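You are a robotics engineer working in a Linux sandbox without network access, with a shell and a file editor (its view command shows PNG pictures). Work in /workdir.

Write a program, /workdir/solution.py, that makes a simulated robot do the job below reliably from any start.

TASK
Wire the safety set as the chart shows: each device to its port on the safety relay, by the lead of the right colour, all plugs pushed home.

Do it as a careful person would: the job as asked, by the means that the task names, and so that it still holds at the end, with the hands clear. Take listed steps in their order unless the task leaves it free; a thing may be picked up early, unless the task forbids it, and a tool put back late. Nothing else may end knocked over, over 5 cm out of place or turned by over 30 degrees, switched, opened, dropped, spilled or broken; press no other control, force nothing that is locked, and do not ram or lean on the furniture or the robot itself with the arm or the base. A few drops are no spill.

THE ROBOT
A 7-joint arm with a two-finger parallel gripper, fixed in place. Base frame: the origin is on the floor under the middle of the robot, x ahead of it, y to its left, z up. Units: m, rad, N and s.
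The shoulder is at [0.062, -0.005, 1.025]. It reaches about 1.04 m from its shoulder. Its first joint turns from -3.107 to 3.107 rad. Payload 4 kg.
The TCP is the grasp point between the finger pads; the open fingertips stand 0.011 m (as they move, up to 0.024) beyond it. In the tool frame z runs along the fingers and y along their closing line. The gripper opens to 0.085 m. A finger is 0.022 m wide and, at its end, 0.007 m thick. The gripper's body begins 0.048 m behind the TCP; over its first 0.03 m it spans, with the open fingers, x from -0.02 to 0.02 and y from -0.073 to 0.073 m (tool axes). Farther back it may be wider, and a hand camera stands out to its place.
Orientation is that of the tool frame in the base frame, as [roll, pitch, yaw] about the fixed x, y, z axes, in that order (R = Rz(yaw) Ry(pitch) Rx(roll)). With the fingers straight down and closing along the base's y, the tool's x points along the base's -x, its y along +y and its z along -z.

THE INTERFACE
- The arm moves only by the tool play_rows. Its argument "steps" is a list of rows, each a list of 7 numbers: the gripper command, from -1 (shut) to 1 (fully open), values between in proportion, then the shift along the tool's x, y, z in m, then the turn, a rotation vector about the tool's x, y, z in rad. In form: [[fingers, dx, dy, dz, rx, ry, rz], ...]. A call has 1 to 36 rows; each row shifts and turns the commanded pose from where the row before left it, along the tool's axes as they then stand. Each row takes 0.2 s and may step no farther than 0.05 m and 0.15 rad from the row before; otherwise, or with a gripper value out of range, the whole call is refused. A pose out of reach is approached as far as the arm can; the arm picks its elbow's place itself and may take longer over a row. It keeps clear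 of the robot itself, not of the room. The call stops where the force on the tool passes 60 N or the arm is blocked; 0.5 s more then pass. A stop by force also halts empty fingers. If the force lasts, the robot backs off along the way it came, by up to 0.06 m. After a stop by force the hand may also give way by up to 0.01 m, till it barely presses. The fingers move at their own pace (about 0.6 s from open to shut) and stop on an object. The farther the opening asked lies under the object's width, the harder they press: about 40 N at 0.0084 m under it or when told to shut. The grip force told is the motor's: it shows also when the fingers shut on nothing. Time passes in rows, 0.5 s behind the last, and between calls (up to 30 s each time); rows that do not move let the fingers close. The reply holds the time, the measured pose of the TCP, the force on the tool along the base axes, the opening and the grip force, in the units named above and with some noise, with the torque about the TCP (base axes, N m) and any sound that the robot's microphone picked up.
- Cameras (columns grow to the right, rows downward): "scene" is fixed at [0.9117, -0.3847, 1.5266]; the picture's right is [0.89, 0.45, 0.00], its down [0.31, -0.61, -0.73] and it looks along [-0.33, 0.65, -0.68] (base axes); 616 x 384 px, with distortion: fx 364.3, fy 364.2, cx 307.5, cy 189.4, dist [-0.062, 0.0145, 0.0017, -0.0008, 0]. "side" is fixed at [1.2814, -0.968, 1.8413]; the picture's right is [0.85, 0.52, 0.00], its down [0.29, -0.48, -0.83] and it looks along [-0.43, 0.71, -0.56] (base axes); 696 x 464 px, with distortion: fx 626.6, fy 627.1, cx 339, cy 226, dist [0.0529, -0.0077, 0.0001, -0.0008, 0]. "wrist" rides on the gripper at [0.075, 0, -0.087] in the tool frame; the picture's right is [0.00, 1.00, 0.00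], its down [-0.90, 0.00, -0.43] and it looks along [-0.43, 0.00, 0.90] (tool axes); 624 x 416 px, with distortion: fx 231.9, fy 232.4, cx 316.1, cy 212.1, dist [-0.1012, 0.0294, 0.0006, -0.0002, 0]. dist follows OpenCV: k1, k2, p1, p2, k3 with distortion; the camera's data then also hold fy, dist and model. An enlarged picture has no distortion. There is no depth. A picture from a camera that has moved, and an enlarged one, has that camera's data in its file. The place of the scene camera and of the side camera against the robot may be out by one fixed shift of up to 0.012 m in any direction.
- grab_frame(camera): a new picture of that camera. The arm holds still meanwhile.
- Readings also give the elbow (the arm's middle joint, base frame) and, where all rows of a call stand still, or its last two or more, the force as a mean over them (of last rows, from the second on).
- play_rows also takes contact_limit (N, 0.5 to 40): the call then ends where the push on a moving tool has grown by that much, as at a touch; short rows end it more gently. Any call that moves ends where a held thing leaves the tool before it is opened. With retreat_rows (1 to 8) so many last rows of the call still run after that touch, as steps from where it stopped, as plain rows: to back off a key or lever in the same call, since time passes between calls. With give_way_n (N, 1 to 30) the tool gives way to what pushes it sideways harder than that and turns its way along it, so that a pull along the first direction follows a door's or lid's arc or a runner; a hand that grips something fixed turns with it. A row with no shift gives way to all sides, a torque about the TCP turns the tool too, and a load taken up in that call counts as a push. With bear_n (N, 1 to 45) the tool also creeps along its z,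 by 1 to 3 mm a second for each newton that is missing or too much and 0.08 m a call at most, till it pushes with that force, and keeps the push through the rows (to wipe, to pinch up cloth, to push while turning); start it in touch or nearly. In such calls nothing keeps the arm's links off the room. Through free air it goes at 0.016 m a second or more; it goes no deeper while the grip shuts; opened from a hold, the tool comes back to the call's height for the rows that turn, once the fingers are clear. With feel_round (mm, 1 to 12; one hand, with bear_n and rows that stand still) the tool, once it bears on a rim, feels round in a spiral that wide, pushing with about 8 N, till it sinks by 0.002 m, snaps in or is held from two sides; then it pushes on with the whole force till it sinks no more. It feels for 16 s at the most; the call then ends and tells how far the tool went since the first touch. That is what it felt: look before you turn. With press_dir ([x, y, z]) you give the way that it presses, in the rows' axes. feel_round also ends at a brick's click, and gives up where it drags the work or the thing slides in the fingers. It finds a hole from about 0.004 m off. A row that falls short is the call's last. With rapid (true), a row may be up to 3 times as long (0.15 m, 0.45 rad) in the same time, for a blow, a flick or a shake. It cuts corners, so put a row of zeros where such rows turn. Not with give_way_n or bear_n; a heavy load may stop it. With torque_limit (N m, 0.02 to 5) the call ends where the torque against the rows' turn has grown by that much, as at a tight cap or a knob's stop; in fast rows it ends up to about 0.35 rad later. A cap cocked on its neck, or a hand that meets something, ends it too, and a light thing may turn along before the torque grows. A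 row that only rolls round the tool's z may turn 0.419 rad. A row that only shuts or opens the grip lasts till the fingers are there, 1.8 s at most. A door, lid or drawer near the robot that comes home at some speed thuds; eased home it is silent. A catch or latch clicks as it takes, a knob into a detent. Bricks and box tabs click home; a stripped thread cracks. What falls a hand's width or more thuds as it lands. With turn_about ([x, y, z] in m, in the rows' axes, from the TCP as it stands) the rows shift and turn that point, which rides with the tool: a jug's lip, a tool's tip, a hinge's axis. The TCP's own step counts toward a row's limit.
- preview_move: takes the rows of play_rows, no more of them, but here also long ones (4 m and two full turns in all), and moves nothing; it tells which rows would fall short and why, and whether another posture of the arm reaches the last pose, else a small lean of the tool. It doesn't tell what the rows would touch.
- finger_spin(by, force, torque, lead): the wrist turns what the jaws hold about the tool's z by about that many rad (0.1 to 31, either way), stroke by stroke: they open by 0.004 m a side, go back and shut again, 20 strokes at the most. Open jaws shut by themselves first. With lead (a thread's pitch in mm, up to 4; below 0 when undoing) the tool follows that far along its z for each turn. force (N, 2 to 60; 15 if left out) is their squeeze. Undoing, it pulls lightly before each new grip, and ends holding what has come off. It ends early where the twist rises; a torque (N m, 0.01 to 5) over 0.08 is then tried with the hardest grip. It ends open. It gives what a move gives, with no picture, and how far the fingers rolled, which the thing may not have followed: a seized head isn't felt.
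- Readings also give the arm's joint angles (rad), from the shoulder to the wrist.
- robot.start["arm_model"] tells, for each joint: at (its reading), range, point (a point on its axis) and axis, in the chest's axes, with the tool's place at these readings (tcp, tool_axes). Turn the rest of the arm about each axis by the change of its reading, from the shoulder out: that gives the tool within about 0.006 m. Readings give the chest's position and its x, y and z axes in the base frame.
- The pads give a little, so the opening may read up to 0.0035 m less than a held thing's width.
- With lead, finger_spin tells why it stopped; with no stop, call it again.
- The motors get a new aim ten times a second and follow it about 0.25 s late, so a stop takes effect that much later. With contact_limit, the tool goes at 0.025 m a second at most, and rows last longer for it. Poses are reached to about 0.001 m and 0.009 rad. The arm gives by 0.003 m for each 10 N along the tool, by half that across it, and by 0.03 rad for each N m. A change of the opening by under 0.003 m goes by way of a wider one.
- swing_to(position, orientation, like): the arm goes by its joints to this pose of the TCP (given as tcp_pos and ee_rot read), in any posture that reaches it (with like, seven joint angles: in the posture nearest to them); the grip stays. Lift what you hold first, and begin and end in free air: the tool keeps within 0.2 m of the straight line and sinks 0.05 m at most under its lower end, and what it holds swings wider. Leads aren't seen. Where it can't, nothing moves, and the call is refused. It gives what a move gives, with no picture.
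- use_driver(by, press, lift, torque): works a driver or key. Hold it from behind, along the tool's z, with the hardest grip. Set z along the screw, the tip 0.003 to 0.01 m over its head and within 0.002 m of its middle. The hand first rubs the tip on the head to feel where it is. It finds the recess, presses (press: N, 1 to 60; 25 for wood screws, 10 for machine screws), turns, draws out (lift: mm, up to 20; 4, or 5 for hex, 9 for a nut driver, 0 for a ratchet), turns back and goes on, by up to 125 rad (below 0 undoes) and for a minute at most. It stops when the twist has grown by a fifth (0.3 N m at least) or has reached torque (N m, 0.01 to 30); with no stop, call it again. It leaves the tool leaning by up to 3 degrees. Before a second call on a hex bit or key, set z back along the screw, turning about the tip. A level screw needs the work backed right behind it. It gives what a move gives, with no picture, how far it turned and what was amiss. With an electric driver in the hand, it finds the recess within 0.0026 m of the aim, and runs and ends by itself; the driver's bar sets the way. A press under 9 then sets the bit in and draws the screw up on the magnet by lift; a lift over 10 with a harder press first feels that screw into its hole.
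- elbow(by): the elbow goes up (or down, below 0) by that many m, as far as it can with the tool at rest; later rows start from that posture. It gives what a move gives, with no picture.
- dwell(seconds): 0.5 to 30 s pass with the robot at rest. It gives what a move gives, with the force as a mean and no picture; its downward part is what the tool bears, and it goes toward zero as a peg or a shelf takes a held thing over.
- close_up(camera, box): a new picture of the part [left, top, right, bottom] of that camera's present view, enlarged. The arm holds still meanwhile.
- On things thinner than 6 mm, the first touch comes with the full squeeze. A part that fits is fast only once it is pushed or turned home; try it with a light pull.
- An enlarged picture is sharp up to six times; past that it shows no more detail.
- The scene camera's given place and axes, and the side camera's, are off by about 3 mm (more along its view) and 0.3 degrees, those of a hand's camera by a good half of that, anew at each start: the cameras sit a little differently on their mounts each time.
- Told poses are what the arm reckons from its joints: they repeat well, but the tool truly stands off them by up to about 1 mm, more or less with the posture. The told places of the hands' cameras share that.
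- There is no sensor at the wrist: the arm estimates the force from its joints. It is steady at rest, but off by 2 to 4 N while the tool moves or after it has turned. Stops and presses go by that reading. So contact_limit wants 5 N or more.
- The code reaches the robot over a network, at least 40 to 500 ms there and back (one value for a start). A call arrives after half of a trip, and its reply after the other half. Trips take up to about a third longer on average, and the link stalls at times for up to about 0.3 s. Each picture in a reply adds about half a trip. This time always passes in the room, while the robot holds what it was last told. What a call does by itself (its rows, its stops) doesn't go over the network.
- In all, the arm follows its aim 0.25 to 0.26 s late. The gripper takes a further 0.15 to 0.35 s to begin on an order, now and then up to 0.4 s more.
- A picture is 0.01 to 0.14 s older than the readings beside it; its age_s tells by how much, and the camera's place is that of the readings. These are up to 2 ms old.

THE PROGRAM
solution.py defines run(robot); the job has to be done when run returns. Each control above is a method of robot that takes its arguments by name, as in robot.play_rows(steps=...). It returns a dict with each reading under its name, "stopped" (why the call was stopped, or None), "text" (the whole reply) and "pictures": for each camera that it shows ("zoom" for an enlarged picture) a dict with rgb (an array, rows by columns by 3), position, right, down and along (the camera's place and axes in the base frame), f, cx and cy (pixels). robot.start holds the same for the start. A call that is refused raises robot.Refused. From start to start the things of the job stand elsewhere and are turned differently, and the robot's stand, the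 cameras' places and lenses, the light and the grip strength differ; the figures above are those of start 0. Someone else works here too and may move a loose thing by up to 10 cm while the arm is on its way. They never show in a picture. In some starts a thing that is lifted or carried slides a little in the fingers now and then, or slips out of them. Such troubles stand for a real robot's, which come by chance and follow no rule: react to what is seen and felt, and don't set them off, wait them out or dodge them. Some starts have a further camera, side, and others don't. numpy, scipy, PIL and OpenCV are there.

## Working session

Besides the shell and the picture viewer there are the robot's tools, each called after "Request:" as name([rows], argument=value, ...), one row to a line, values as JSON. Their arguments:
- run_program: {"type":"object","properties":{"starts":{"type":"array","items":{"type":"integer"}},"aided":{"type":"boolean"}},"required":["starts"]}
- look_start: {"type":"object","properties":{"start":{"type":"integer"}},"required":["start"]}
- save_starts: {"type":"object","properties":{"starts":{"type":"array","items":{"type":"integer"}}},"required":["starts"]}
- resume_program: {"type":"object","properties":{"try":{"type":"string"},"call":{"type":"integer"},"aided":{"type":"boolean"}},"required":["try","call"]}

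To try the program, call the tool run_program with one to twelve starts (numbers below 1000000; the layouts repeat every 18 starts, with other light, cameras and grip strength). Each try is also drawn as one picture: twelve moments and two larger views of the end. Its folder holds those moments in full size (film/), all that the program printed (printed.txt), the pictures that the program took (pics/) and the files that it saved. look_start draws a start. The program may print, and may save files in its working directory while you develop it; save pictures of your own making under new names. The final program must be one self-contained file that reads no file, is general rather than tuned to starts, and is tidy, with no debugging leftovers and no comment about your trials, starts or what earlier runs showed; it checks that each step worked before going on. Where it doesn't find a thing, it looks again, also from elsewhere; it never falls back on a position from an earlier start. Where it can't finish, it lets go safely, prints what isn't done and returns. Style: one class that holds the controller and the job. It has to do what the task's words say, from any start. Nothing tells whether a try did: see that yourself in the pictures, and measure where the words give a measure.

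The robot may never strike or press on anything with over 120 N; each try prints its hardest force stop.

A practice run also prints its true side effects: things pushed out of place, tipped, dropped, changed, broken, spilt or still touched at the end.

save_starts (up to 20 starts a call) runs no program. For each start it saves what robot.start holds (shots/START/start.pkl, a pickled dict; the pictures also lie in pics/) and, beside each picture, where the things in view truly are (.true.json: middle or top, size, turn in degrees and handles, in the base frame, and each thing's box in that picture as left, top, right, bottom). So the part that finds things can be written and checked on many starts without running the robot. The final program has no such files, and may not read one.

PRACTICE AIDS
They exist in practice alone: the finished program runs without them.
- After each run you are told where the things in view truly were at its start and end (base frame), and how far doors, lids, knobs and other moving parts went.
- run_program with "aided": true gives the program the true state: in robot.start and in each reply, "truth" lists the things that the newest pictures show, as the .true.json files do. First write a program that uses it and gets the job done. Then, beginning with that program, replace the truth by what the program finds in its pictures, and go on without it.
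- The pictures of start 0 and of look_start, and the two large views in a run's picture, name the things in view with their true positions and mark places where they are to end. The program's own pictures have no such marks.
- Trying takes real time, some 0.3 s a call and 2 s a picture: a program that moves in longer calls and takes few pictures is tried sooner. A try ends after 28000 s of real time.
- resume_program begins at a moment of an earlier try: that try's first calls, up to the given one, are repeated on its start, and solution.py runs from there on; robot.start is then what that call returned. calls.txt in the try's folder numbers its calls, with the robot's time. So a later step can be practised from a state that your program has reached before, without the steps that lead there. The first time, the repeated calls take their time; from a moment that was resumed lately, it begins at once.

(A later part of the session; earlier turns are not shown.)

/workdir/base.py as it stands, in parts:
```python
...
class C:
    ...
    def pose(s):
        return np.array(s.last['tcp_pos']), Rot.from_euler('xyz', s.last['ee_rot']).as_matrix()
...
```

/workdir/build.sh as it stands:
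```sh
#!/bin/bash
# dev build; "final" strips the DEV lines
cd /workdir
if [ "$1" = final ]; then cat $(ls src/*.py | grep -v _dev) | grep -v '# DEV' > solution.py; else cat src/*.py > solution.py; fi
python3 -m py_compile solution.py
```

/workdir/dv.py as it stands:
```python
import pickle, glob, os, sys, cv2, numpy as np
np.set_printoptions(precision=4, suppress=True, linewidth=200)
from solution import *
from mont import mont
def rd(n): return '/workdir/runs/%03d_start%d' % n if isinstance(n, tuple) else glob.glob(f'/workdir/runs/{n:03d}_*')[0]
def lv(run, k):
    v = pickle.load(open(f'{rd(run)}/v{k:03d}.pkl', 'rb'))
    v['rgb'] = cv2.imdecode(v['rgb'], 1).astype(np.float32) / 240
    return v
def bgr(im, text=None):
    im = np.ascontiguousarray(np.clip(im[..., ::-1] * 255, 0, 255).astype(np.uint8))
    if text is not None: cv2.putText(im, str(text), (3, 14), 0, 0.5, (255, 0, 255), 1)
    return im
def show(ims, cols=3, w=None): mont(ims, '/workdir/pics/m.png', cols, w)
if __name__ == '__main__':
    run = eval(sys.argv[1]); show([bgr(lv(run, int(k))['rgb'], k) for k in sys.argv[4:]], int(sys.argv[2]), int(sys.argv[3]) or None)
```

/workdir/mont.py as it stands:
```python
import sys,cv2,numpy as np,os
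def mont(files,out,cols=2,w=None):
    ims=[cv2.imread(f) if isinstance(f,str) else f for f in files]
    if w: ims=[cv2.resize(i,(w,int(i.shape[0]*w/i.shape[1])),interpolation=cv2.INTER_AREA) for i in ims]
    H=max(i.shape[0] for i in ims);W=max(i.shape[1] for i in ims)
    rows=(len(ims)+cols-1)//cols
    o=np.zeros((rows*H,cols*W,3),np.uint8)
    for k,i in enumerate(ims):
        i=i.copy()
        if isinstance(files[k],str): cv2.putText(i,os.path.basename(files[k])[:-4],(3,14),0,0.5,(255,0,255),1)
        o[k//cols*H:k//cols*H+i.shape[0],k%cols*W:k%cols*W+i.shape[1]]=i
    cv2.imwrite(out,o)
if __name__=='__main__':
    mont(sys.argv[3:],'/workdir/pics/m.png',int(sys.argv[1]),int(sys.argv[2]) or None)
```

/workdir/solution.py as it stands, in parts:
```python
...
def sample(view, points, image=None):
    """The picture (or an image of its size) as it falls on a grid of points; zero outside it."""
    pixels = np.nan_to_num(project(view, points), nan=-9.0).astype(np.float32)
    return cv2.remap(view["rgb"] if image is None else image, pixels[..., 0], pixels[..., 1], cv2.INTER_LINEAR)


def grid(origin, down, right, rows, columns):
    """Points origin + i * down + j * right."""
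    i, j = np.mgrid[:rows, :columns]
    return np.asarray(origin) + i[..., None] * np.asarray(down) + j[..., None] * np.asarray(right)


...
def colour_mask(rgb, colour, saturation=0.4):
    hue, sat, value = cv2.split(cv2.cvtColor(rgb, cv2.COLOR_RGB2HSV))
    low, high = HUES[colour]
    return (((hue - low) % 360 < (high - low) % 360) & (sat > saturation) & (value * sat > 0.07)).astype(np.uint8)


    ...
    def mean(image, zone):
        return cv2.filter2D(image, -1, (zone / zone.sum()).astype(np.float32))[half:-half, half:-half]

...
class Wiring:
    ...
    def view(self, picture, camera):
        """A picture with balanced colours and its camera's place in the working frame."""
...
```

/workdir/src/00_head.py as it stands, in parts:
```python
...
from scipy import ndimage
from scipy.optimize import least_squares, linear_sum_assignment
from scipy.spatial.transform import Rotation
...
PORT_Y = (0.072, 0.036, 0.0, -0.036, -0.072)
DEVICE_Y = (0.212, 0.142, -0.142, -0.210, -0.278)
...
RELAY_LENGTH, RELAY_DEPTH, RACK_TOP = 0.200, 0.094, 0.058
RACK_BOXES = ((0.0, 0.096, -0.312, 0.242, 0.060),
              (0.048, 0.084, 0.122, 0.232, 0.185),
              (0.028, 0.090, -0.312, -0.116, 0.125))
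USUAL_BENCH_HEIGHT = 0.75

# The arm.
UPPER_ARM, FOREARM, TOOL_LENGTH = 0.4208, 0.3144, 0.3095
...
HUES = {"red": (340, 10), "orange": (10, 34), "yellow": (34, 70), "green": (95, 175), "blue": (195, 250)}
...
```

View /workdir/pics/m.png

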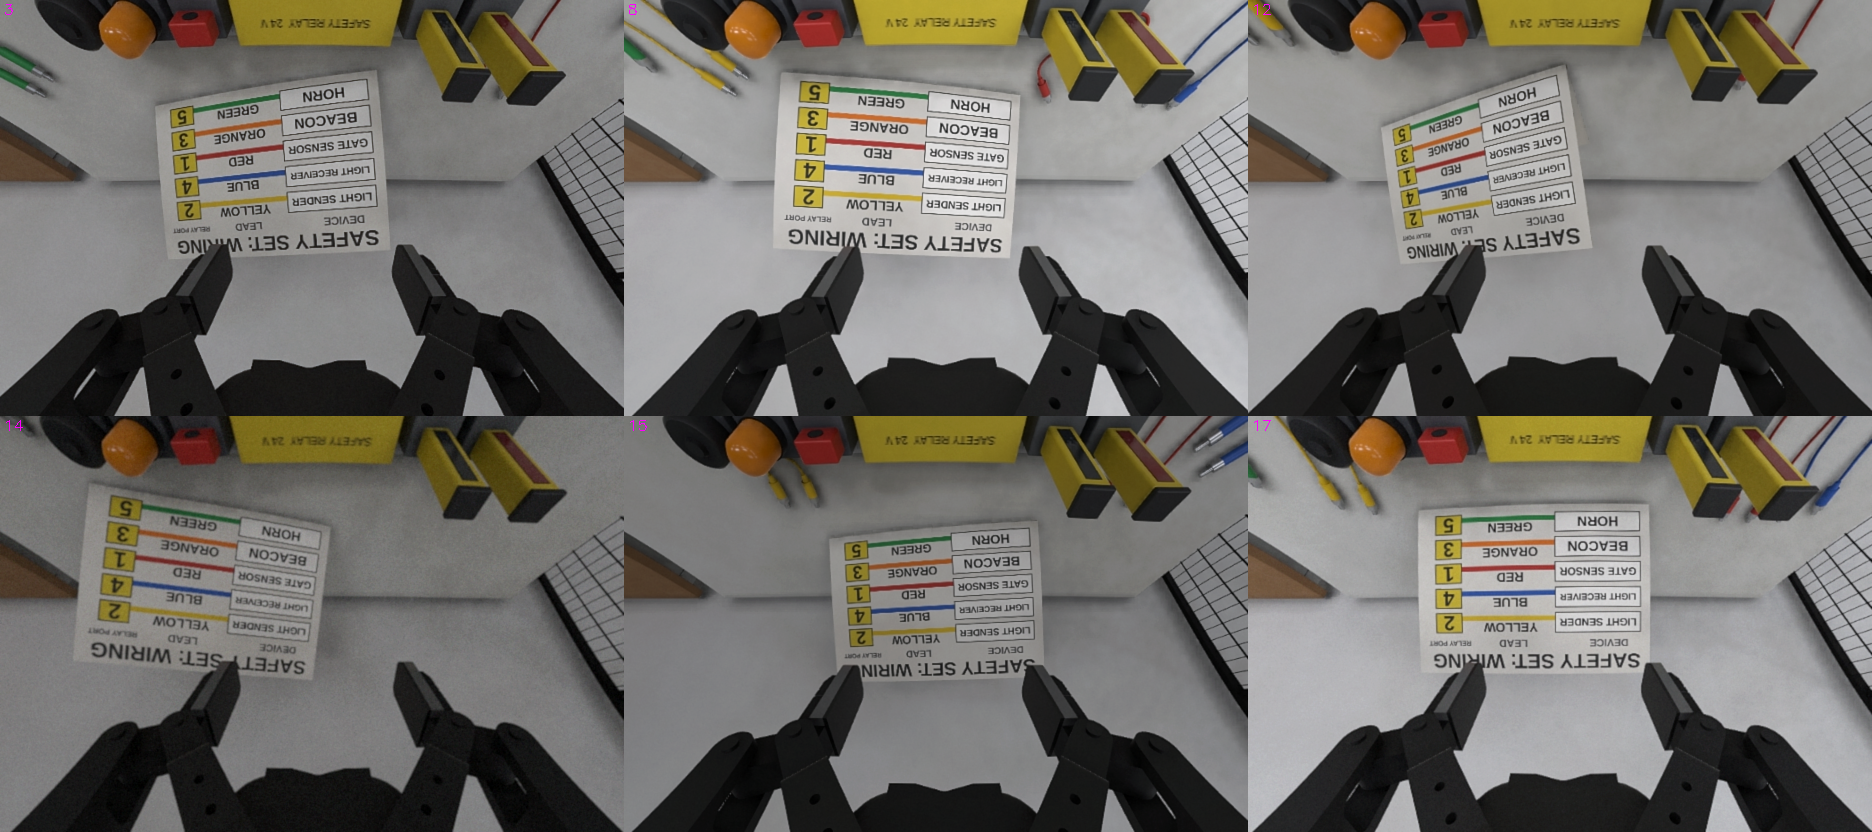

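```bash
cd /workdir; python3 - <<'E'
import re
s=open('src/00_head.py').read()
old=s[s.index('RACK_BOXES ='):s.index('USUAL_BENCH')]
new='''RACK_BOXES = ((0.0, 0.094, -0.100, 0.100, 0.060), (0.0, 0.084, -0.308, 0.242, 0.060),
              (-0.006, 0.100, -0.316, 0.250, 0.004),
              (0.050, 0.080, 0.126, 0.158, 0.182), (0.050, 0.080, 0.196, 0.228, 0.182),
              (0.046, 0.080, -0.164, -0.120, 0.092), (0.040, 0.080, -0.230, -0.190, 0.122),
              (0.035, 0.084, -0.303, -0.253, 0.097))
BENCH = (-0.24, 0.39, -0.655, 0.585)
'''
s=s.replace(old,new)
s=s.replace('''# The arm.''','''# The chart: a leaning board with a row for each device (name, coloured bar, port number).
CHART_LEAN, CHART_WIDTH, CHART_HEIGHT = np.radians(60), 0.42, 0.30
CHART_ROWS = (0.207, 0.163, 0.118, 0.074, 0.030)
CHART_NAME, CHART_BAR, CHART_NUMBER = (-0.191, -0.040), (-0.030, 0.118), (0.128, 0.177)

# The arm.''')
s=s.replace("from scipy.optimize import least_squares, linear_sum_assignment","from scipy.optimize import least_squares, linear_sum_assignment, minimize")
open('src/00_head.py','w').write(s)
E
cat > src/30_chart.py <<'E'
# ---------------------------------------------------------------- the chart

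def on_chart(pose, across, up):
    """Points of the chart, across from its middle and up from its foot; pose is its foot's x, y and yaw."""
    x, y, yaw = (np.asarray(value)[..., None] for value in pose)
    back = up * np.cos(CHART_LEAN)
    return np.stack(np.broadcast_arrays(x + back * np.cos(yaw) + across * np.sin(yaw),
                                        y + back * np.sin(yaw) - across * np.cos(yaw), up * np.sin(CHART_LEAN)), -1)


def chart_patch(view, pose, left, right, low, high, step=0.0005):
    across, up = np.meshgrid(np.arange(left, right, step), np.arange(high, low, -step))
    return sample(view, on_chart(pose, across.ravel(), up.ravel()).reshape(*up.shape, 3))


def find_chart(view, near=None):
    """The chart's pose and how well its number squares and bars fit the picture."""
    yellow = colour_mask(view["rgb"], "yellow").astype(np.float32)
    coloured = np.maximum.reduce([colour_mask(view["rgb"], colour) for colour in HUES]).astype(np.float32)
    squares = [(u, v + dv) for v in CHART_ROWS for u in (0.133, 0.172) for dv in (-0.011, 0.0, 0.011)]
    bars = [(u, v - 0.008) for v in CHART_ROWS for u in np.linspace(*CHART_BAR, 6)]
    plain = [(u, v + dv) for v in CHART_ROWS for u, dv in ((0.186, 0), (0.119, 0.008), (-0.03, 0.008), (-0.05, -0.008), (0.15, 0.0222))]

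    def fit(poses, images):
        means = [sample(view, on_chart(poses.T, *np.transpose(points)), image).mean(1)
                 for points, image in zip((squares, bars, plain), images)]
        return (means[0] + means[1]) / 2 - means[2]

    if near is None:
        poses = np.mgrid[0.10:0.34:0.01, -0.36:0.30:0.008, -0.6:0.61:0.06].reshape(3, -1).T
        images = [cv2.GaussianBlur(image, (0, 0), 2.0) for image in (yellow, coloured, coloured)]
        near = poses[np.argmax(np.concatenate([fit(part, images) for part in np.array_split(poses, 4)]))]
    images = [cv2.GaussianBlur(image, (0, 0), view["f"] / 200) for image in (yellow, coloured, coloured)]
    best = minimize(lambda pose: -fit(pose[None], images)[0], near, method="Nelder-Mead",
                    options={"initial_simplex": near + np.vstack([np.zeros(3), np.diag([0.006, 0.006, 0.04])])})
    return best.x, -best.fun


def lettering(patch):
    """The print in a patch, cut tight and brought to one size, for comparing."""
    grey = cv2.GaussianBlur(patch.max(2), (0, 0), 0.7)
    ink = np.clip(1 - grey / (np.percentile(grey, 85) + 1e-6), 0, 1)
    dark = (ink > 0.5 * np.percentile(ink, 98)).astype(np.uint8)
    _, labels = cv2.connectedComponents(dark)
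    rim = np.concatenate([labels[0], labels[-1], labels[:, 0], labels[:, -1]])
    letters = np.argwhere(~np.isin(labels, rim))
    if len(letters) < 10:
        return np.zeros(96 * 24)
    (top, left), (bottom, right) = np.round(np.percentile(letters, [0.3, 99.7], axis=0)).astype(int)
    shape = cv2.resize(ink[top:bottom + 1, left:right + 1], (96, 24), interpolation=cv2.INTER_AREA)
    shape = cv2.GaussianBlur(shape, (0, 0), 1.0).ravel()
    return (shape - shape.mean()) / (np.linalg.norm(shape - shape.mean()) + 1e-6)


def pair_off(likeness):
    """For each row, the column that it goes with; None where the pairing is in doubt."""
    rows, columns = linear_sum_assignment(-likeness)
    return columns if np.sum(likeness.argmax(1) == columns) >= len(rows) - 1 else None


def read_chart(view, pose, face_views):
    """(colour, port's y, device's y) for each row of the chart, matched with the rack's own labels; or None."""
    def rack_patch(y, corner, down, rows, half_width, step=0.0002):
        nearest = face_views[min(face_views, key=lambda at: abs(at - y))]
        return sample(nearest, grid(np.add(corner, [0, y + half_width, 0]), np.multiply(down, step), [0, -step, 0],
                                    rows, int(2 * half_width / step)))

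    labels = [lettering(rack_patch(y, [0, 0, 0.0185], [0, 0, -1], 65, 0.027)) for y in DEVICE_Y]
    digits = [lettering(rack_patch(y, [0.031, 0, 0.06], [-1, 0, 0], 140, 0.012)) for y in PORT_Y]
    names = [lettering(chart_patch(view, pose, *CHART_NAME, v - 0.015, v + 0.015)) for v in CHART_ROWS]
    numbers = [lettering(chart_patch(view, pose, *CHART_NUMBER, v - 0.019, v + 0.019)) for v in CHART_ROWS]
    bars = [chart_patch(view, pose, *CHART_BAR, v - 0.011, v - 0.005) for v in CHART_ROWS]
    colours = pair_off(np.array([[colour_mask(bar, colour).mean() for colour in HUES] for bar in bars]))
    ports, devices = pair_off(np.inner(numbers, digits)), pair_off(np.inner(names, labels))
    global DBG; DBG = labels, digits, names, numbers  # DEV
    if colours is None or ports is None or devices is None:
        return None
    return [(list(HUES)[c], PORT_Y[p], DEVICE_Y[d]) for c, p, d in zip(colours, ports, devices)]


E
./build.sh; cat > t5.py <<'E'
from dv import *
import solution, time
ims=[]
for run in [(12,s) for s in (3,8,12,14,15,17)]+[11]:
    v=lv(run,10); fv={0.16:lv(run,7),-0.2:lv(run,8),0.0:lv(run,9)}
    t=time.time(); pose,sc=find_chart(v); t=time.time()-t
    r=read_chart(v,pose,fv)
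    print(run,pose,round(sc,2),round(t,2),r)
    L,D,N,U=solution.DBG
    print(np.round(np.inner(N,L),2).tolist()); print(np.round(np.inner(U,D),2).tolist())
    im=bgr(chart_patch(v,pose,-0.22,0.22,-0.01,0.31,0.001))
    for vv in CHART_ROWS:
        for (a,b),h,o in ((CHART_NAME,.015,0),(CHART_NUMBER,.019,0),(CHART_BAR,.003,-.008)):
            cv2.rectangle(im,(int((a+.22)*1000),int((.31-vv-o-h)*1000)),(int((b+.22)*1000),int((.31-vv-o+h)*1000)),(255,0,255),1)
    let=np.vstack([np.hstack([x.reshape(24,96) for x in G]) for G in (L,N,D,U)])
    let=cv2.resize(np.clip(128-let*2500,0,255).astype(np.uint8),(440,88))
    ims.append(np.vstack([im[:,:440],cv2.cvtColor(let,cv2.COLOR_GRAY2BGR)]))
show(ims,4,440)
E
python3 t5.py
```

```text
(12, 3) [ 0.1963 -0.1093  0.1524] 0.89 0.66 [('yellow', 0.036, 0.212), ('blue', -0.036, 0.142), ('red', 0.072, -0.142), ('orange', 0.0, -0.21), ('green', -0.072, -0.278)]
[[0.8799999952316284, 0.23000000417232513, 0.25999999046325684, 0.09000000357627869, 0.10999999940395355], [0.23000000417232513, 0.8600000143051147, 0.10000000149011612, 0.07999999821186066, 0.03999999910593033], [0.23000000417232513, 0.05000000074505806, 0.9300000071525574, 0.03999999910593033, 0.1599999964237213], [0.029999999329447746, 0.029999999329447746, 0.019999999552965164, 0.9399999976158142, 0.10000000149011612], [0.12999999523162842, 0.03999999910593033, 0.10000000149011612, 0.09000000357627869, 0.9700000286102295]]
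[[0.1899999976158142, 0.4300000071525574, 0.3400000035762787, 0.25, -0.11999999731779099], [0.029999999329447746, 0.10999999940395355, 0.28999999165534973, 0.38999998569488525, -0.07000000029802322], [0.1899999976158142, 0.09000000357627869, -0.20000000298023224, -0.09000000357627869, -0.07000000029802322], [0.11999999731779099, 0.5400000214576721, 0.9399999976158142, 0.14000000059604645, 0.41999998688697815], [-0.05999999865889549, -0.07000000029802322, 0.33000001311302185, 0.14000000059604645, 0.5400000214576721]]
(12, 8) [ 0.1877 -0.0668 -0.1214] 0.9 0.63 None
[[0.019999999552965164, 0.019999999552965164, 0.25, 0.10000000149011612, 0.10999999940395355], [0.019999999552965164, 0.05999999865889549, 0.20999999344348907, 0.05000000074505806, 0.2800000011920929], [-0.009999999776482582, 0.03999999910593033, 0.0, -0.0, -0.019999999552965164], [-0.15000000596046448, -0.14000000059604645, 0.05000000074505806, 0.949999988079071, 0.10000000149011612], [0.07999999821186066, 0.07000000029802322, 0.14000000059604645, 0.07999999821186066, 0.9300000071525574]]
[[0.30000001192092896, -0.09000000357627869, -0.23999999463558197, 0.009999999776482582, -0.07999999821186066], [-0.12999999523162842, -0.009999999776482582, 0.17000000178813934, 0.5699999928474426, -0.07999999821186066], [0.5600000023841858, 0.14000000059604645, 0.17000000178813934, 0.3400000035762787, -0.10000000149011612], [0.12999999523162842, 0.33000001311302185, 0.5799999833106995, 0.1599999964237213, 0.20000000298023224], [0.28999999165534973, 0.019999999552965164, 0.3499999940395355, 0.12999999523162842, 0.10999999940395355]]
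(12, 12) [ 0.2185 -0.2041  0.2938] 0.86 0.67 None
[[0.8899999856948853, 0.03999999910593033, 0.25999999046325684, 0.009999999776482582, 0.12999999523162842], [0.25, 0.05000000074505806, 0.15000000596046448, 0.05000000074505806, 0.10000000149011612], [0.25, 0.05999999865889549, 0.8899999856948853, 0.029999999329447746, 0.17000000178813934], [0.03999999910593033, -0.12999999523162842, -0.019999999552965164, 0.9300000071525574, 0.07999999821186066], [0.15000000596046448, 0.07999999821186066, 0.07000000029802322, 0.07000000029802322, 0.9399999976158142]]
[[-0.05000000074505806, 0.12999999523162842, 0.23000000417232513, 0.3199999928474426, -0.14000000059604645], [0.28999999165534973, 0.07000000029802322, 0.03999999910593033, 0.4399999976158142, -0.2199999988079071], [0.20000000298023224, 0.12999999523162842, 0.30000001192092896, 0.46000000834465027, 0.05000000074505806], [-0.10999999940395355, 0.0, 0.27000001072883606, 0.28999999165534973, -0.03999999910593033], [0.4099999964237213, -0.009999999776482582, 0.2800000011920929, 0.3199999928474426, 0.09000000357627869]]
(12, 14) [ 0.1984 -0.1841 -0.2386] 0.87 0.62 None
[[0.10000000149011612, 0.0, 0.10999999940395355, 0.30000001192092896, 0.0], [0.05999999865889549, 0.1899999976158142, 0.25999999046325684, 0.09000000357627869, 0.3199999928474426], [-0.07000000029802322, 0.07999999821186066, 0.009999999776482582, 0.05999999865889549, 0.03999999910593033], [-0.11999999731779099, 0.09000000357627869, 0.009999999776482582, 0.8999999761581421, 0.14000000059604645], [0.05999999865889549, 0.09000000357627869, 0.12999999523162842, 0.05999999865889549, 0.8799999952316284]]
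[[-0.029999999329447746, 0.11999999731779099, 0.23999999463558197, 0.33000001311302185, -0.18000000715255737], [-0.05000000074505806, 0.07000000029802322, 0.2800000011920929, 0.47999998927116394, -0.14000000059604645], [-0.1899999976158142, 0.07000000029802322, 0.38999998569488525, 0.5899999737739563, 0.10000000149011612], [-0.15000000596046448, -0.029999999329447746, 0.30000001192092896, 0.27000001072883606, -0.009999999776482582], [-0.029999999329447746, -0.019999999552965164, 0.4000000059604645, 0.029999999329447746, 0.9100000262260437]]
(12, 15) [ 0.2511 -0.0252  0.1099] 0.87 0.88 None
[[-0.0, 0.10000000149011612, -0.05000000074505806, 0.019999999552965164, 0.11999999731779099], [0.2199999988079071, 0.8199999928474426, 0.05999999865889549, 0.17000000178813934, -0.10000000149011612], [-0.15000000596046448, -0.03999999910593033, -0.019999999552965164, -0.12999999523162842, -0.03999999910593033], [0.05000000074505806, 0.07999999821186066, -0.11999999731779099, 0.029999999329447746, -0.10000000149011612], [0.11999999731779099, 0.03999999910593033, 0.12999999523162842, -0.05999999865889549, 0.1899999976158142]]
[[0.30000001192092896, 0.9399999976158142, 0.550000011920929, -0.05000000074505806, -0.05000000074505806], [-0.17000000178813934, -0.029999999329447746, 0.18000000715255737, 0.47999998927116394, -0.12999999523162842], [0.7099999785423279, -0.03999999910593033, -0.17000000178813934, 0.07000000029802322, -0.2199999988079071], [0.05000000074505806, 0.20000000298023224, 0.46000000834465027, 0.33000001311302185, 0.05999999865889549], [-0.05999999865889549, -0.11999999731779099, 0.3400000035762787, 0.10000000149011612, 0.6100000143051147]]
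(12, 17) [ 0.2023 -0.0658  0.0114] 0.86 0.59 None
[[0.029999999329447746, 0.029999999329447746, 0.5400000214576721, 0.07999999821186066, 0.1599999964237213], [-0.03999999910593033, -0.10999999940395355, 0.019999999552965164, -0.20000000298023224, 0.019999999552965164], [0.05999999865889549, 0.05999999865889549, 0.07000000029802322, -0.03999999910593033, 0.019999999552965164], [-0.20999999344348907, -0.17000000178813934, -0.019999999552965164, 0.9300000071525574, 0.10999999940395355], [0.05999999865889549, 0.05999999865889549, 0.10999999940395355, 0.09000000357627869, 0.8999999761581421]]
[[0.17000000178813934, 0.46000000834465027, 0.3199999928474426, 0.28999999165534973, -0.28999999165534973], [-0.1599999964237213, -0.12999999523162842, 0.019999999552965164, 0.949999988079071, -0.1899999976158142], [0.9399999976158142, 0.25, 0.09000000357627869, -0.03999999910593033, -0.03999999910593033], [0.18000000715255737, 0.5600000023841858, 0.9100000262260437, 0.17000000178813934, 0.3700000047683716], [-0.019999999552965164, -0.03999999910593033, 0.3799999952316284, -0.029999999329447746, 0.8999999761581421]]
11 [ 0.1344  0.0446 -0.7322] 0.13 0.47 None
[[0.0, 0.0, 0.0, 0.0, 0.0], [0.0, 0.0, 0.0, 0.0, 0.0], [0.0, 0.0, 0.0, 0.0, 0.0], [0.0, 0.0, 0.0, 0.0, 0.0], [0.0, 0.0, 0.0, 0.0, 0.0]]
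[[0.0, 0.0, 0.0, 0.0, 0.0], [0.0, 0.0, 0.0, 0.0, 0.0], [0.0, 0.0, 0.0, 0.0, 0.0], [0.0, 0.0, 0.0, 0.0, 0.0], [0.0, 0.0, 0.0, 0.0, 0.0]]
```

View /workdir/pics/m.png

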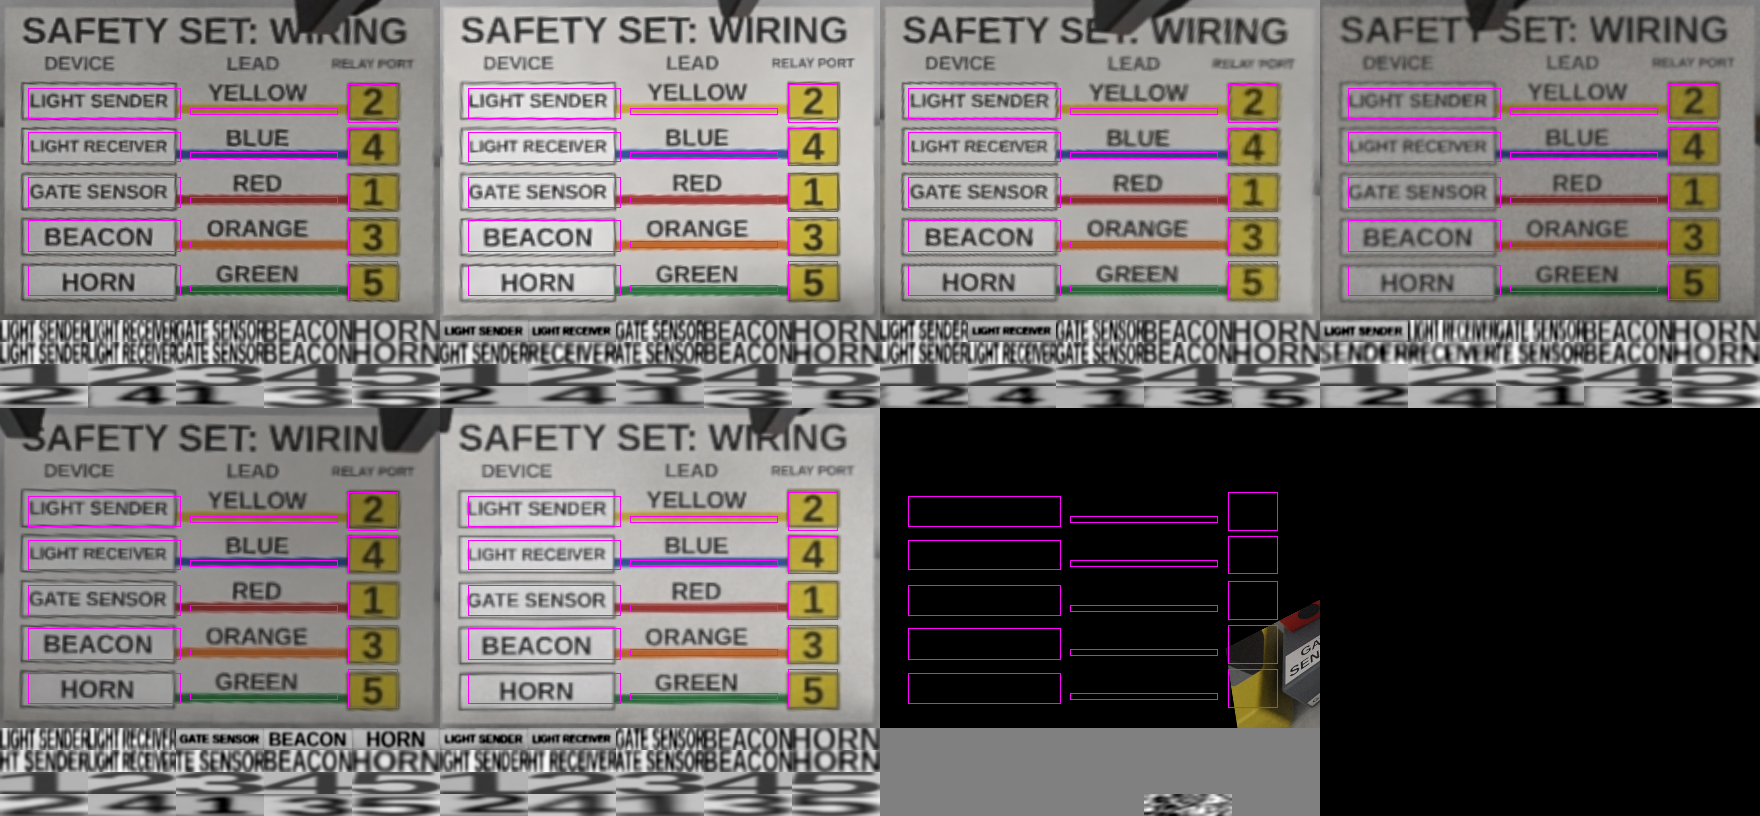

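```bash
cd /workdir; python3 - <<'E'
s=open('src/30_chart.py').read()
a=s.index('def lettering'); b=s.index('def pair_off')
s=s[:a]+'''def likeness(print_patch, label_patch, scales):
    """How well the lettering of a label on the rack shows up, at one of the scales, in a patch of the chart."""
    target, label = print_patch.max(2), cv2.GaussianBlur(label_patch.max(2), (0, 0), 1.0)
    ink = np.argwhere(label < (np.percentile(label, 3) + np.percentile(label, 90)) / 2)
    (top, left), (bottom, right) = np.maximum(np.percentile(ink, [0.5, 99.5], axis=0).astype(int) + [[-4], [5]], 0)
    templates = [cv2.resize(label[top:bottom, left:right], None, fx=scale, fy=scale) for scale in scales]
    return max([cv2.matchTemplate(target, template, cv2.TM_CCOEFF_NORMED).max() for template in templates
                if np.all(np.less(template.shape, target.shape))], default=0.0)


'''+s[b:]
a=s.index('def pair_off')
s=s[:a]+'''def pair_off(scores):
    """For each row, the column that it goes with; None where the pairing is in doubt."""
    rows, columns = linear_sum_assignment(-np.array(scores))
    self_log(np.round(np.array(scores, float), 2).tolist())  # DEV
    return columns if np.sum(np.argmax(scores, 1) == columns) >= len(rows) - 1 else None


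def read_chart(view, pose, face_views):
    """(colour, port's y, device's y) for each row of the chart, matched with the rack's own labels; or None."""
    def rack_patch(y, corner, down, height, half_width, step=0.0002):
        nearest = face_views[min(face_views, key=lambda at: abs(at - y))]
        return sample(nearest, grid(np.add(corner, [0, y + half_width, 0]), np.multiply(down, step), [0, -step, 0],
                                    int(height / step), int(2 * half_width / step)))

    labels = [rack_patch(y, [0, 0, 0.0168], [0, 0, -1], 0.0096, 0.025) for y in DEVICE_Y]
    digits = [rack_patch(y, [0.031, 0, 0.06], [-1, 0, 0], 0.028, 0.012) for y in PORT_Y]
    names = [chart_patch(view, pose, *CHART_NAME, v - 0.022, v + 0.022) for v in CHART_ROWS]
    numbers = [chart_patch(view, pose, *CHART_NUMBER, v - 0.022, v + 0.022) for v in CHART_ROWS]
    bars = [chart_patch(view, pose, *CHART_BAR, v - 0.011, v - 0.005) for v in CHART_ROWS]
    colours = pair_off([[colour_mask(bar, colour).mean() for colour in HUES] for bar in bars])
    ports = pair_off([[likeness(number, digit, np.geomspace(0.45, 0.8, 12)) for digit in digits] for number in numbers])
    devices = pair_off([[likeness(name, label, np.geomspace(0.9, 1.6, 40)) for label in labels] for name in names])
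    global DBG; DBG = labels, digits, names, numbers  # DEV
    if colours is None or ports is None or devices is None:
        return None
    return [(list(HUES)[c], PORT_Y[p], DEVICE_Y[d]) for c, p, d in zip(colours, ports, devices)]


'''
open('src/30_chart.py','w').write(s)
s=open('src/00_head.py').read()
s=s.replace("(-0.191, -0.040), (-0.030, 0.118), (0.128, 0.177)","(-0.205, -0.036), (-0.030, 0.118), (0.128, 0.179)")
open('src/00_head.py','w').write(s)
E
cat > src/05_dev.py <<'E'
def self_log(*a):
    np.set_printoptions(precision=4, suppress=True, linewidth=250)
    with open('log.txt', 'a') as f: print(*a, file=f)


E
./build.sh; cat > t5.py <<'E'
from dv import *
import solution, time
solution.self_log=print
ims=[]
for run in [(12,s) for s in (3,8,12,14,15,17)]:
    v=lv(run,10); fv={0.16:lv(run,7),-0.2:lv(run,8),0.0:lv(run,9)}
    pose,sc=find_chart(v); t=time.time()
    r=read_chart(v,pose,fv); t=time.time()-t
    print(run,pose,round(sc,2),round(t,2),r)
    L,D,N,U=solution.DBG
    ims.append(bgr(np.hstack(L)))
show(ims,1,1250)
E
python3 t5.py
```

```text
[[0.0, 0.0, 0.82, 0.0, 0.0], [0.0, 0.0, 0.0, 0.0, 0.89], [1.0, 0.0, 0.0, 0.0, 0.0], [0.0, 1.0, 0.0, 0.0, 0.0], [0.0, 0.0, 0.0, 0.66, 0.0]]
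[[0.51, 0.94, 0.64, 0.57, 0.51], [0.71, 0.5, 0.53, 0.92, 0.44], [0.94, 0.49, 0.58, 0.61, 0.34], [0.67, 0.63, 0.93, 0.62, 0.55], [0.53, 0.42, 0.55, 0.51, 0.93]]
[[0.91, 0.59, 0.6, 0.31, 0.33], [0.69, 0.89, 0.51, 0.25, 0.3], [0.61, 0.47, 0.91, 0.33, 0.32], [0.33, 0.34, 0.3, 0.94, 0.47], [0.29, 0.29, 0.24, 0.37, 0.66]]
(12, 3) [ 0.1963 -0.1093  0.1524] 0.89 1.78 [('yellow', 0.036, 0.212), ('blue', -0.036, 0.142), ('red', 0.072, -0.142), ('orange', 0.0, -0.21), ('green', -0.072, -0.278)]
[[0.0, 0.0, 0.76, 0.0, 0.0], [0.0, 0.0, 0.0, 0.0, 0.88], [1.0, 0.0, 0.0, 0.0, 0.0], [0.0, 1.0, 0.0, 0.0, 0.0], [0.0, 0.0, 0.0, 0.62, 0.0]]
[[0.49, 0.95, 0.63, 0.54, 0.44], [0.73, 0.5, 0.52, 0.95, 0.43], [0.96, 0.46, 0.59, 0.63, 0.34], [0.68, 0.65, 0.95, 0.61, 0.57], [0.52, 0.42, 0.56, 0.51, 0.93]]
[[0.92, 0.63, 0.62, 0.33, 0.34], [0.68, 0.91, 0.52, 0.29, 0.33], [0.62, 0.46, 0.93, 0.36, 0.35], [0.37, 0.33, 0.33, 0.94, 0.42], [0.28, 0.29, 0.26, 0.39, 0.61]]
(12, 8) [ 0.1877 -0.0668 -0.1214] 0.9 1.76 [('yellow', 0.036, 0.212), ('blue', -0.036, 0.142), ('red', 0.072, -0.142), ('orange', 0.0, -0.21), ('green', -0.072, -0.278)]
[[0.0, 0.0, 0.85, 0.0, 0.0], [0.0, 0.0, 0.0, 0.0, 0.92], [1.0, 0.0, 0.0, 0.0, 0.0], [0.0, 1.0, 0.0, 0.0, 0.0], [0.0, 0.0, 0.0, 0.63, 0.0]]
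[[0.52, 0.91, 0.6, 0.57, 0.5], [0.69, 0.51, 0.53, 0.89, 0.44], [0.9, 0.49, 0.59, 0.63, 0.29], [0.65, 0.64, 0.91, 0.59, 0.53], [0.46, 0.41, 0.57, 0.5, 0.91]]
[[0.91, 0.59, 0.63, 0.34, 0.34], [0.72, 0.9, 0.61, 0.28, 0.27], [0.64, 0.4, 0.9, 0.32, 0.28], [0.37, 0.36, 0.45, 0.87, 0.4], [0.31, 0.35, 0.39, 0.36, 0.75]]
(12, 12) [ 0.2185 -0.2041  0.2938] 0.86 2.32 [('yellow', 0.036, 0.212), ('blue', -0.036, 0.142), ('red', 0.072, -0.142), ('orange', 0.0, -0.21), ('green', -0.072, -0.278)]
[[0.0, 0.0, 0.72, 0.0, 0.0], [0.0, 0.0, 0.0, 0.0, 0.79], [1.0, 0.0, 0.0, 0.0, 0.0], [0.0, 1.0, 0.0, 0.0, 0.0], [0.0, 0.0, 0.0, 0.5, 0.0]]
[[0.5, 0.94, 0.6, 0.58, 0.44], [0.72, 0.47, 0.54, 0.92, 0.42], [0.95, 0.43, 0.6, 0.64, 0.32], [0.68, 0.65, 0.94, 0.63, 0.49], [0.53, 0.42, 0.55, 0.5, 0.94]]
[[0.9, 0.64, 0.67, 0.35, 0.35], [0.72, 0.89, 0.63, 0.34, 0.31], [0.65, 0.45, 0.91, 0.38, 0.36], [0.35, 0.36, 0.44, 0.84, 0.44], [0.37, 0.41, 0.33, 0.32, 0.76]]
(12, 14) [ 0.1984 -0.1841 -0.2386] 0.87 1.71 [('yellow', 0.036, 0.212), ('blue', -0.036, 0.142), ('red', 0.072, -0.142), ('orange', 0.0, -0.21), ('green', -0.072, -0.278)]
[[0.0, 0.0, 0.76, 0.0, 0.0], [0.0, 0.0, 0.0, 0.0, 0.85], [1.0, 0.0, 0.0, 0.0, 0.0], [0.0, 1.0, 0.0, 0.0, 0.0], [0.0, 0.0, 0.0, 0.65, 0.0]]
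[[0.5, 0.93, 0.62, 0.54, 0.48], [0.71, 0.55, 0.55, 0.92, 0.43], [0.93, 0.47, 0.58, 0.62, 0.3], [0.66, 0.66, 0.93, 0.63, 0.53], [0.49, 0.35, 0.57, 0.5, 0.93]]
[[0.92, 0.59, 0.58, 0.39, 0.38], [0.68, 0.89, 0.51, 0.34, 0.34], [0.63, 0.39, 0.91, 0.41, 0.39], [0.32, 0.33, 0.31, 0.95, 0.45], [0.28, 0.3, 0.24, 0.41, 0.64]]
(12, 15) [ 0.2511 -0.0252  0.1099] 0.87 1.75 [('yellow', 0.036, 0.212), ('blue', -0.036, 0.142), ('red', 0.072, -0.142), ('orange', 0.0, -0.21), ('green', -0.072, -0.278)]
[[0.0, 0.0, 0.72, 0.0, 0.0], [0.0, 0.0, 0.0, 0.0, 0.84], [1.0, 0.0, 0.0, 0.0, 0.0], [0.0, 1.0, 0.0, 0.0, 0.0], [0.0, 0.0, 0.0, 0.53, 0.0]]
[[0.52, 0.95, 0.64, 0.57, 0.41], [0.73, 0.49, 0.52, 0.93, 0.41], [0.94, 0.43, 0.6, 0.64, 0.32], [0.67, 0.67, 0.94, 0.62, 0.54], [0.51, 0.41, 0.56, 0.52, 0.93]]
[[0.92, 0.63, 0.65, 0.34, 0.4], [0.68, 0.92, 0.54, 0.29, 0.36], [0.61, 0.45, 0.94, 0.36, 0.36], [0.34, 0.37, 0.29, 0.93, 0.48], [0.28, 0.32, 0.3, 0.38, 0.73]]
(12, 17) [ 0.2023 -0.0658  0.0114] 0.86 1.77 [('yellow', 0.036, 0.212), ('blue', -0.036, 0.142), ('red', 0.072, -0.142), ('orange', 0.0, -0.21), ('green', -0.072, -0.278)]
```

View /workdir/pics/m.png

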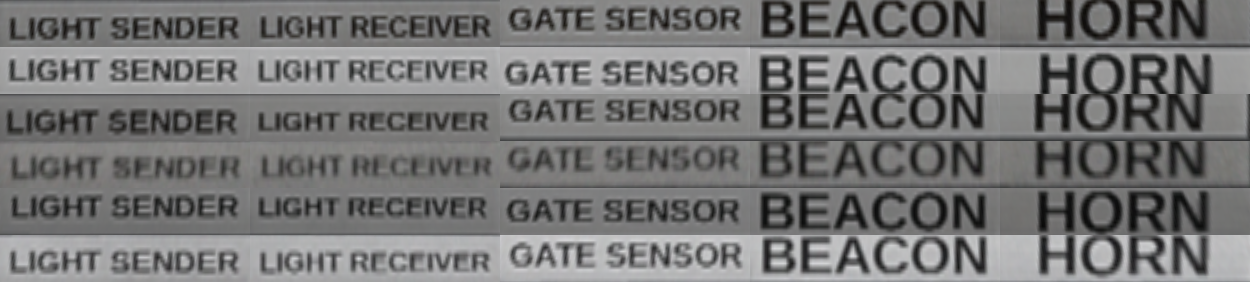

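```bash
cd /workdir; sed -i 's/np.geomspace(0.9, 1.6, 40)/np.geomspace(0.8, 1.5, 40)/' src/30_chart.py; ./build.sh; python3 -c "
from dv import *
ims=[]
for s in (8,14,15):
  for k in (11,12,13):
    ims.append(bgr(lv((12,s),k)['rgb'],s))
show(ims,3,624)
"; cat > t6.py <<'E'
import json,pickle,numpy as np,cv2
from dv import *
# rack frame from truth of orange? use known: print plugs in rack frame where the frame is known
for s in (3,8,12,14,15,17):
    v=lv((12,s),11); print(s,v['origin'],np.degrees(np.arctan2(v['frame'][1,0],v['frame'][0,0])),v['shoulder'])
E
python3 t6.py; cat dev.py | head -60
```

```text
3 [0.4499 0.3959 0.7391] 45.10045501735306 [-0.5554 -0.003   0.2856]
8 [0.451  0.3287 0.7383] 45.14507841289461 [-0.5087  0.0454  0.2864]
12 [0.3801 0.4705 0.7393] 45.00022157472518 [-0.559  -0.1063  0.2855]
14 [0.4159 0.3658 0.7374] 45.054230299889284 [-0.5103 -0.007   0.2874]
15 [0.4842 0.3628 0.7414] 45.07396219905775 [-0.5564  0.0442  0.2834]
17 [ 0.5025 -0.0375  0.7387] 0.1125259233121691 [-0.4423  0.0383  0.2859]
import numpy as np, json, cv2, glob, pickle
def load(path):
    d=json.load(open(path[:-4]+'.json'))
    for k in ('position','right','down','along','dist'):
        if k in d: d[k]=np.array(d[k],float)
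    d['rgb']=cv2.imread(path)[:,:,::-1].copy()
    return d
def ray(d,u,v):
    x=(u-d['cx'])/d['f']; y=(v-d['cy'])/d.get('fy',d['f'])
    if 'dist' in d:
        x,y=cv2.undistortPoints(np.array([[[x,y]]],float),np.eye(3),np.array(d['dist']))[0,0]
    r=x*d['right']+y*d['down']+d['along']; return r/np.linalg.norm(r)
def tri(obs):
    A=np.zeros((3,3));b=np.zeros(3)
    for d,u,v in obs:
        r=ray(d,u,v);M=np.eye(3)-np.outer(r,r);A+=M;b+=M@d['position']
    p=np.linalg.solve(A,b)
    return p,[round(1000*np.linalg.norm(np.cross(p-d['position'],ray(d,u,v))),2) for d,u,v in obs]
def onz(d,u,v,z):
    r=ray(d,u,v); return d['position']+r*(z-d['position'][2])/r[2]
def onplane(d,u,v,p,n):
    r=ray(d,u,v); return d['position']+r*((p-d['position'])@n)/(r@n)
```

View /workdir/pics/m.png

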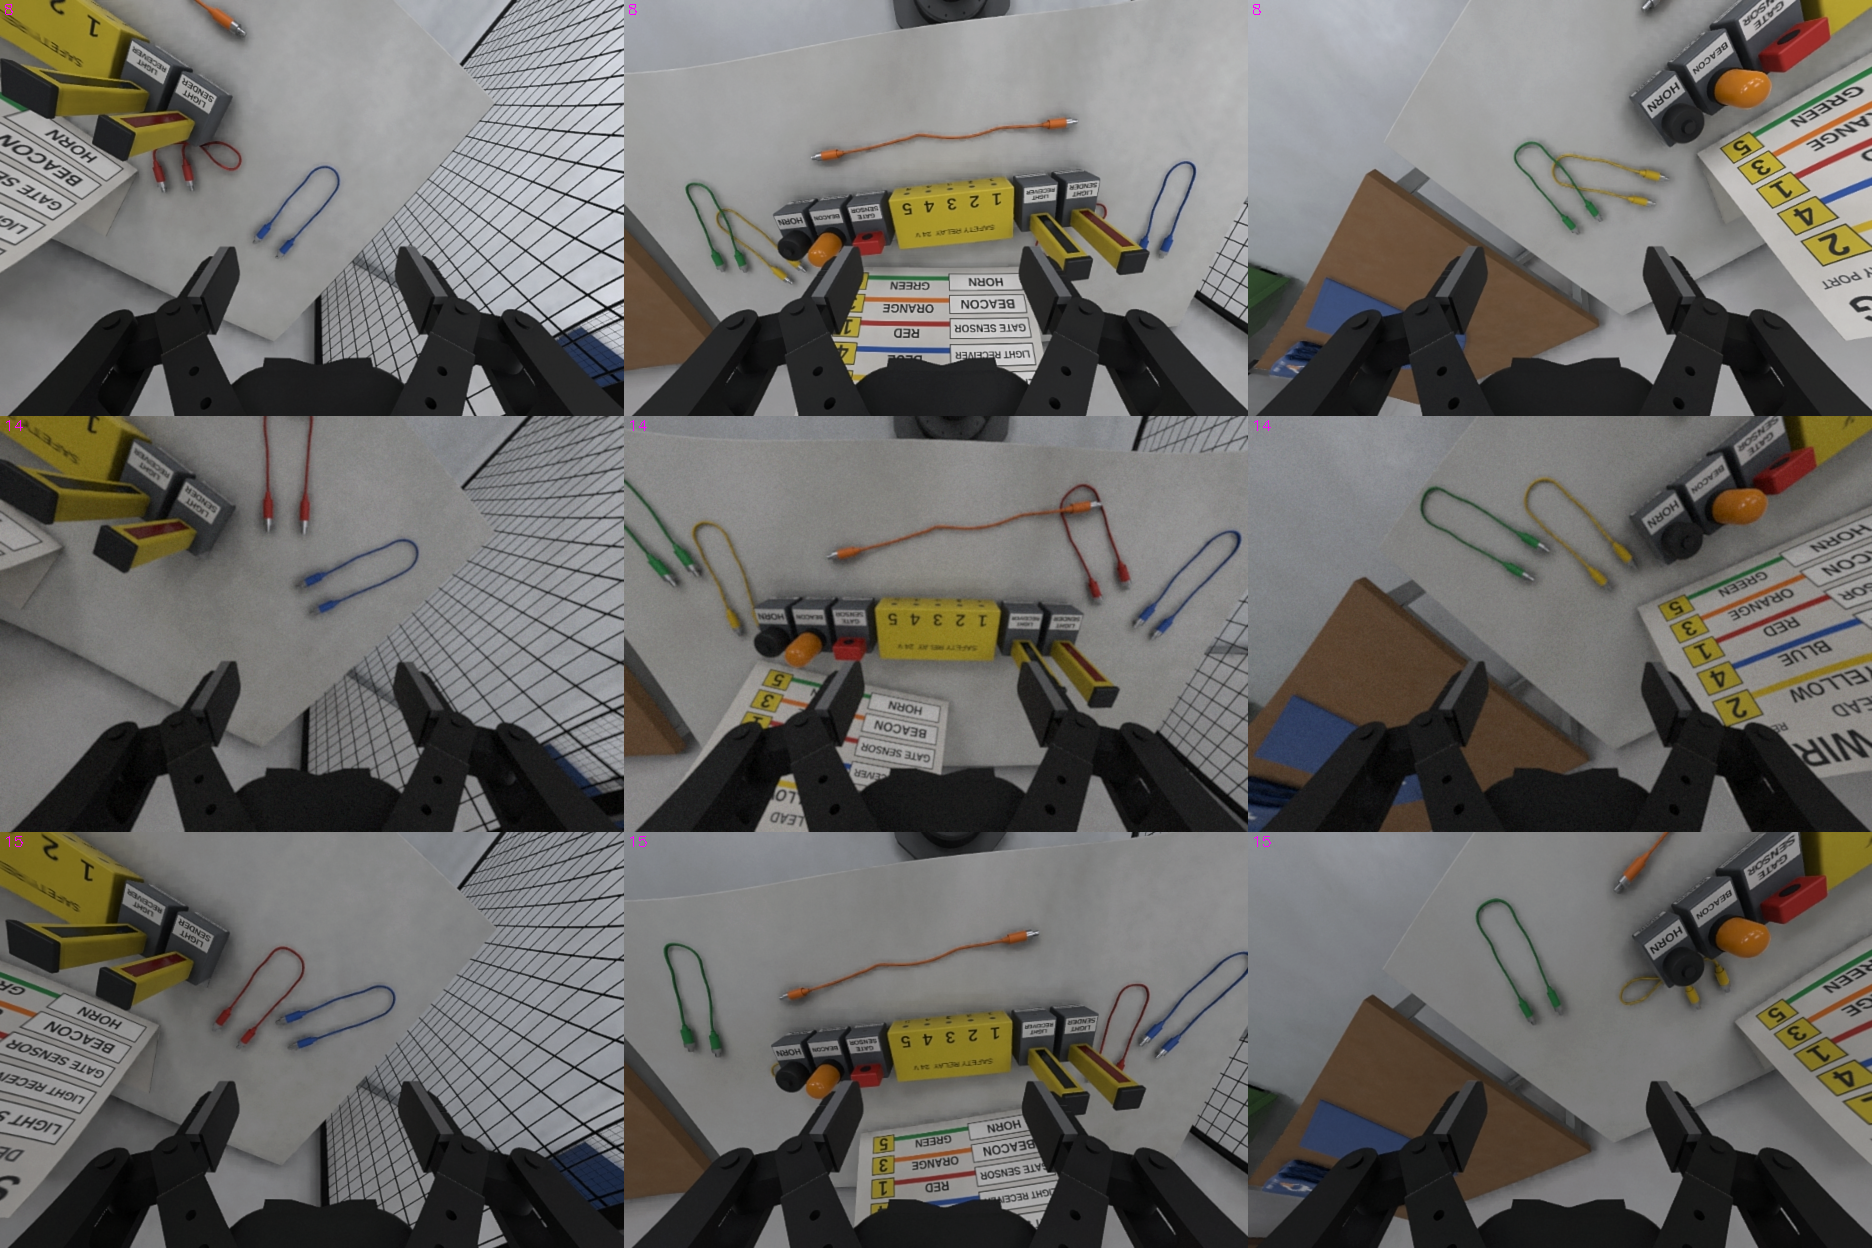

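```bash
cd /workdir; ls runs runs/006_start1/pics | head -80; cat runs/006_start1/calls.txt | head -70; cat mont.py
```

```text
runs:
002_start1
003_start1
004_start1
005_start1
006_start1
007_start1
008_start1
009_start1
010_start1
011_start0
012_start12
012_start14
012_start15
012_start17
012_start3
012_start8
013_start1

runs/006_start1/pics:
000_scene.json
000_scene.png
000_side.json
000_side.png
000_wrist.json
000_wrist.png
005_wrist.json
005_wrist.png
008_zoom.json
008_zoom.png
011_zoom.json
011_zoom.png
015_wrist.json
015_wrist.png
016_zoom.json
016_zoom.png
034_zoom.json
034_zoom.png
037_zoom.json
037_zoom.png
039_wrist.json
039_wrist.png
040_zoom.json
040_zoom.png
1 3.1 s play_rows
2 4.7 s play_rows
3 6.1 s play_rows
4 6.4 s grab_frame
5 8.3 s play_rows
6 10.3 s play_rows
7 10.5 s close_up
8 11.9 s play_rows
9 12.2 s close_up
10 15.5 s play_rows
11 16.9 s play_rows
12 17.2 s grab_frame
13 17.7 s close_up
14 19.2 s play_rows
15 20.6 s play_rows
16 22.0 s play_rows
17 23.3 s play_rows
18 24.7 s play_rows
19 26.1 s play_rows
20 27.5 s play_rows
21 28.9 s play_rows
22 30.3 s play_rows
23 31.7 s play_rows
24 33.1 s play_rows
25 34.4 s play_rows
26 35.9 s play_rows
27 37.3 s play_rows
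28 37.6 s close_up
29 39.9 s play_rows
30 40.2 s close_up
31 41.7 s play_rows
32 42.0 s grab_frame
33 42.4 s close_up
import sys,cv2,numpy as np,os
def mont(files,out,cols=2,w=None):
    ims=[cv2.imread(f) if isinstance(f,str) else f for f in files]
    if w: ims=[cv2.resize(i,(w,int(i.shape[0]*w/i.shape[1])),interpolation=cv2.INTER_AREA) for i in ims]
    H=max(i.shape[0] for i in ims);W=max(i.shape[1] for i in ims)
    rows=(len(ims)+cols-1)//cols
    o=np.zeros((rows*H,cols*W,3),np.uint8)
    for k,i in enumerate(ims):
        i=i.copy()
        if isinstance(files[k],str): cv2.putText(i,os.path.basename(files[k])[:-4],(3,14),0,0.5,(255,0,255),1)
        o[k//cols*H:k//cols*H+i.shape[0],k%cols*W:k%cols*W+i.shape[1]]=i
    cv2.imwrite(out,o)
if __name__=='__main__':
    mont(sys.argv[3:],'/workdir/pics/m.png',int(sys.argv[1]),int(sys.argv[2]) or None)
```

```bash
cd /workdir/runs/006_start1/pics; python3 ../../../mont.py 3 624 008_zoom.png 011_zoom.png 015_wrist.png 016_zoom.png 034_zoom.png 037_zoom.png; cat 016_zoom.json; python3 -c "
import cv2;print(cv2.imread('016_zoom.png').shape)"
```

```text
{"position": [0.3811, -0.148, 0.8854], "right": [0.0043, 1.0, -0.0029], "down": [0.9034, -0.0027, 0.4287], "along": [0.4286, -0.0045, -0.9034], "f": 1306.2, "cx": 312.4, "cy": -379.0, "age_s": 0.028}(414, 624, 3)
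```

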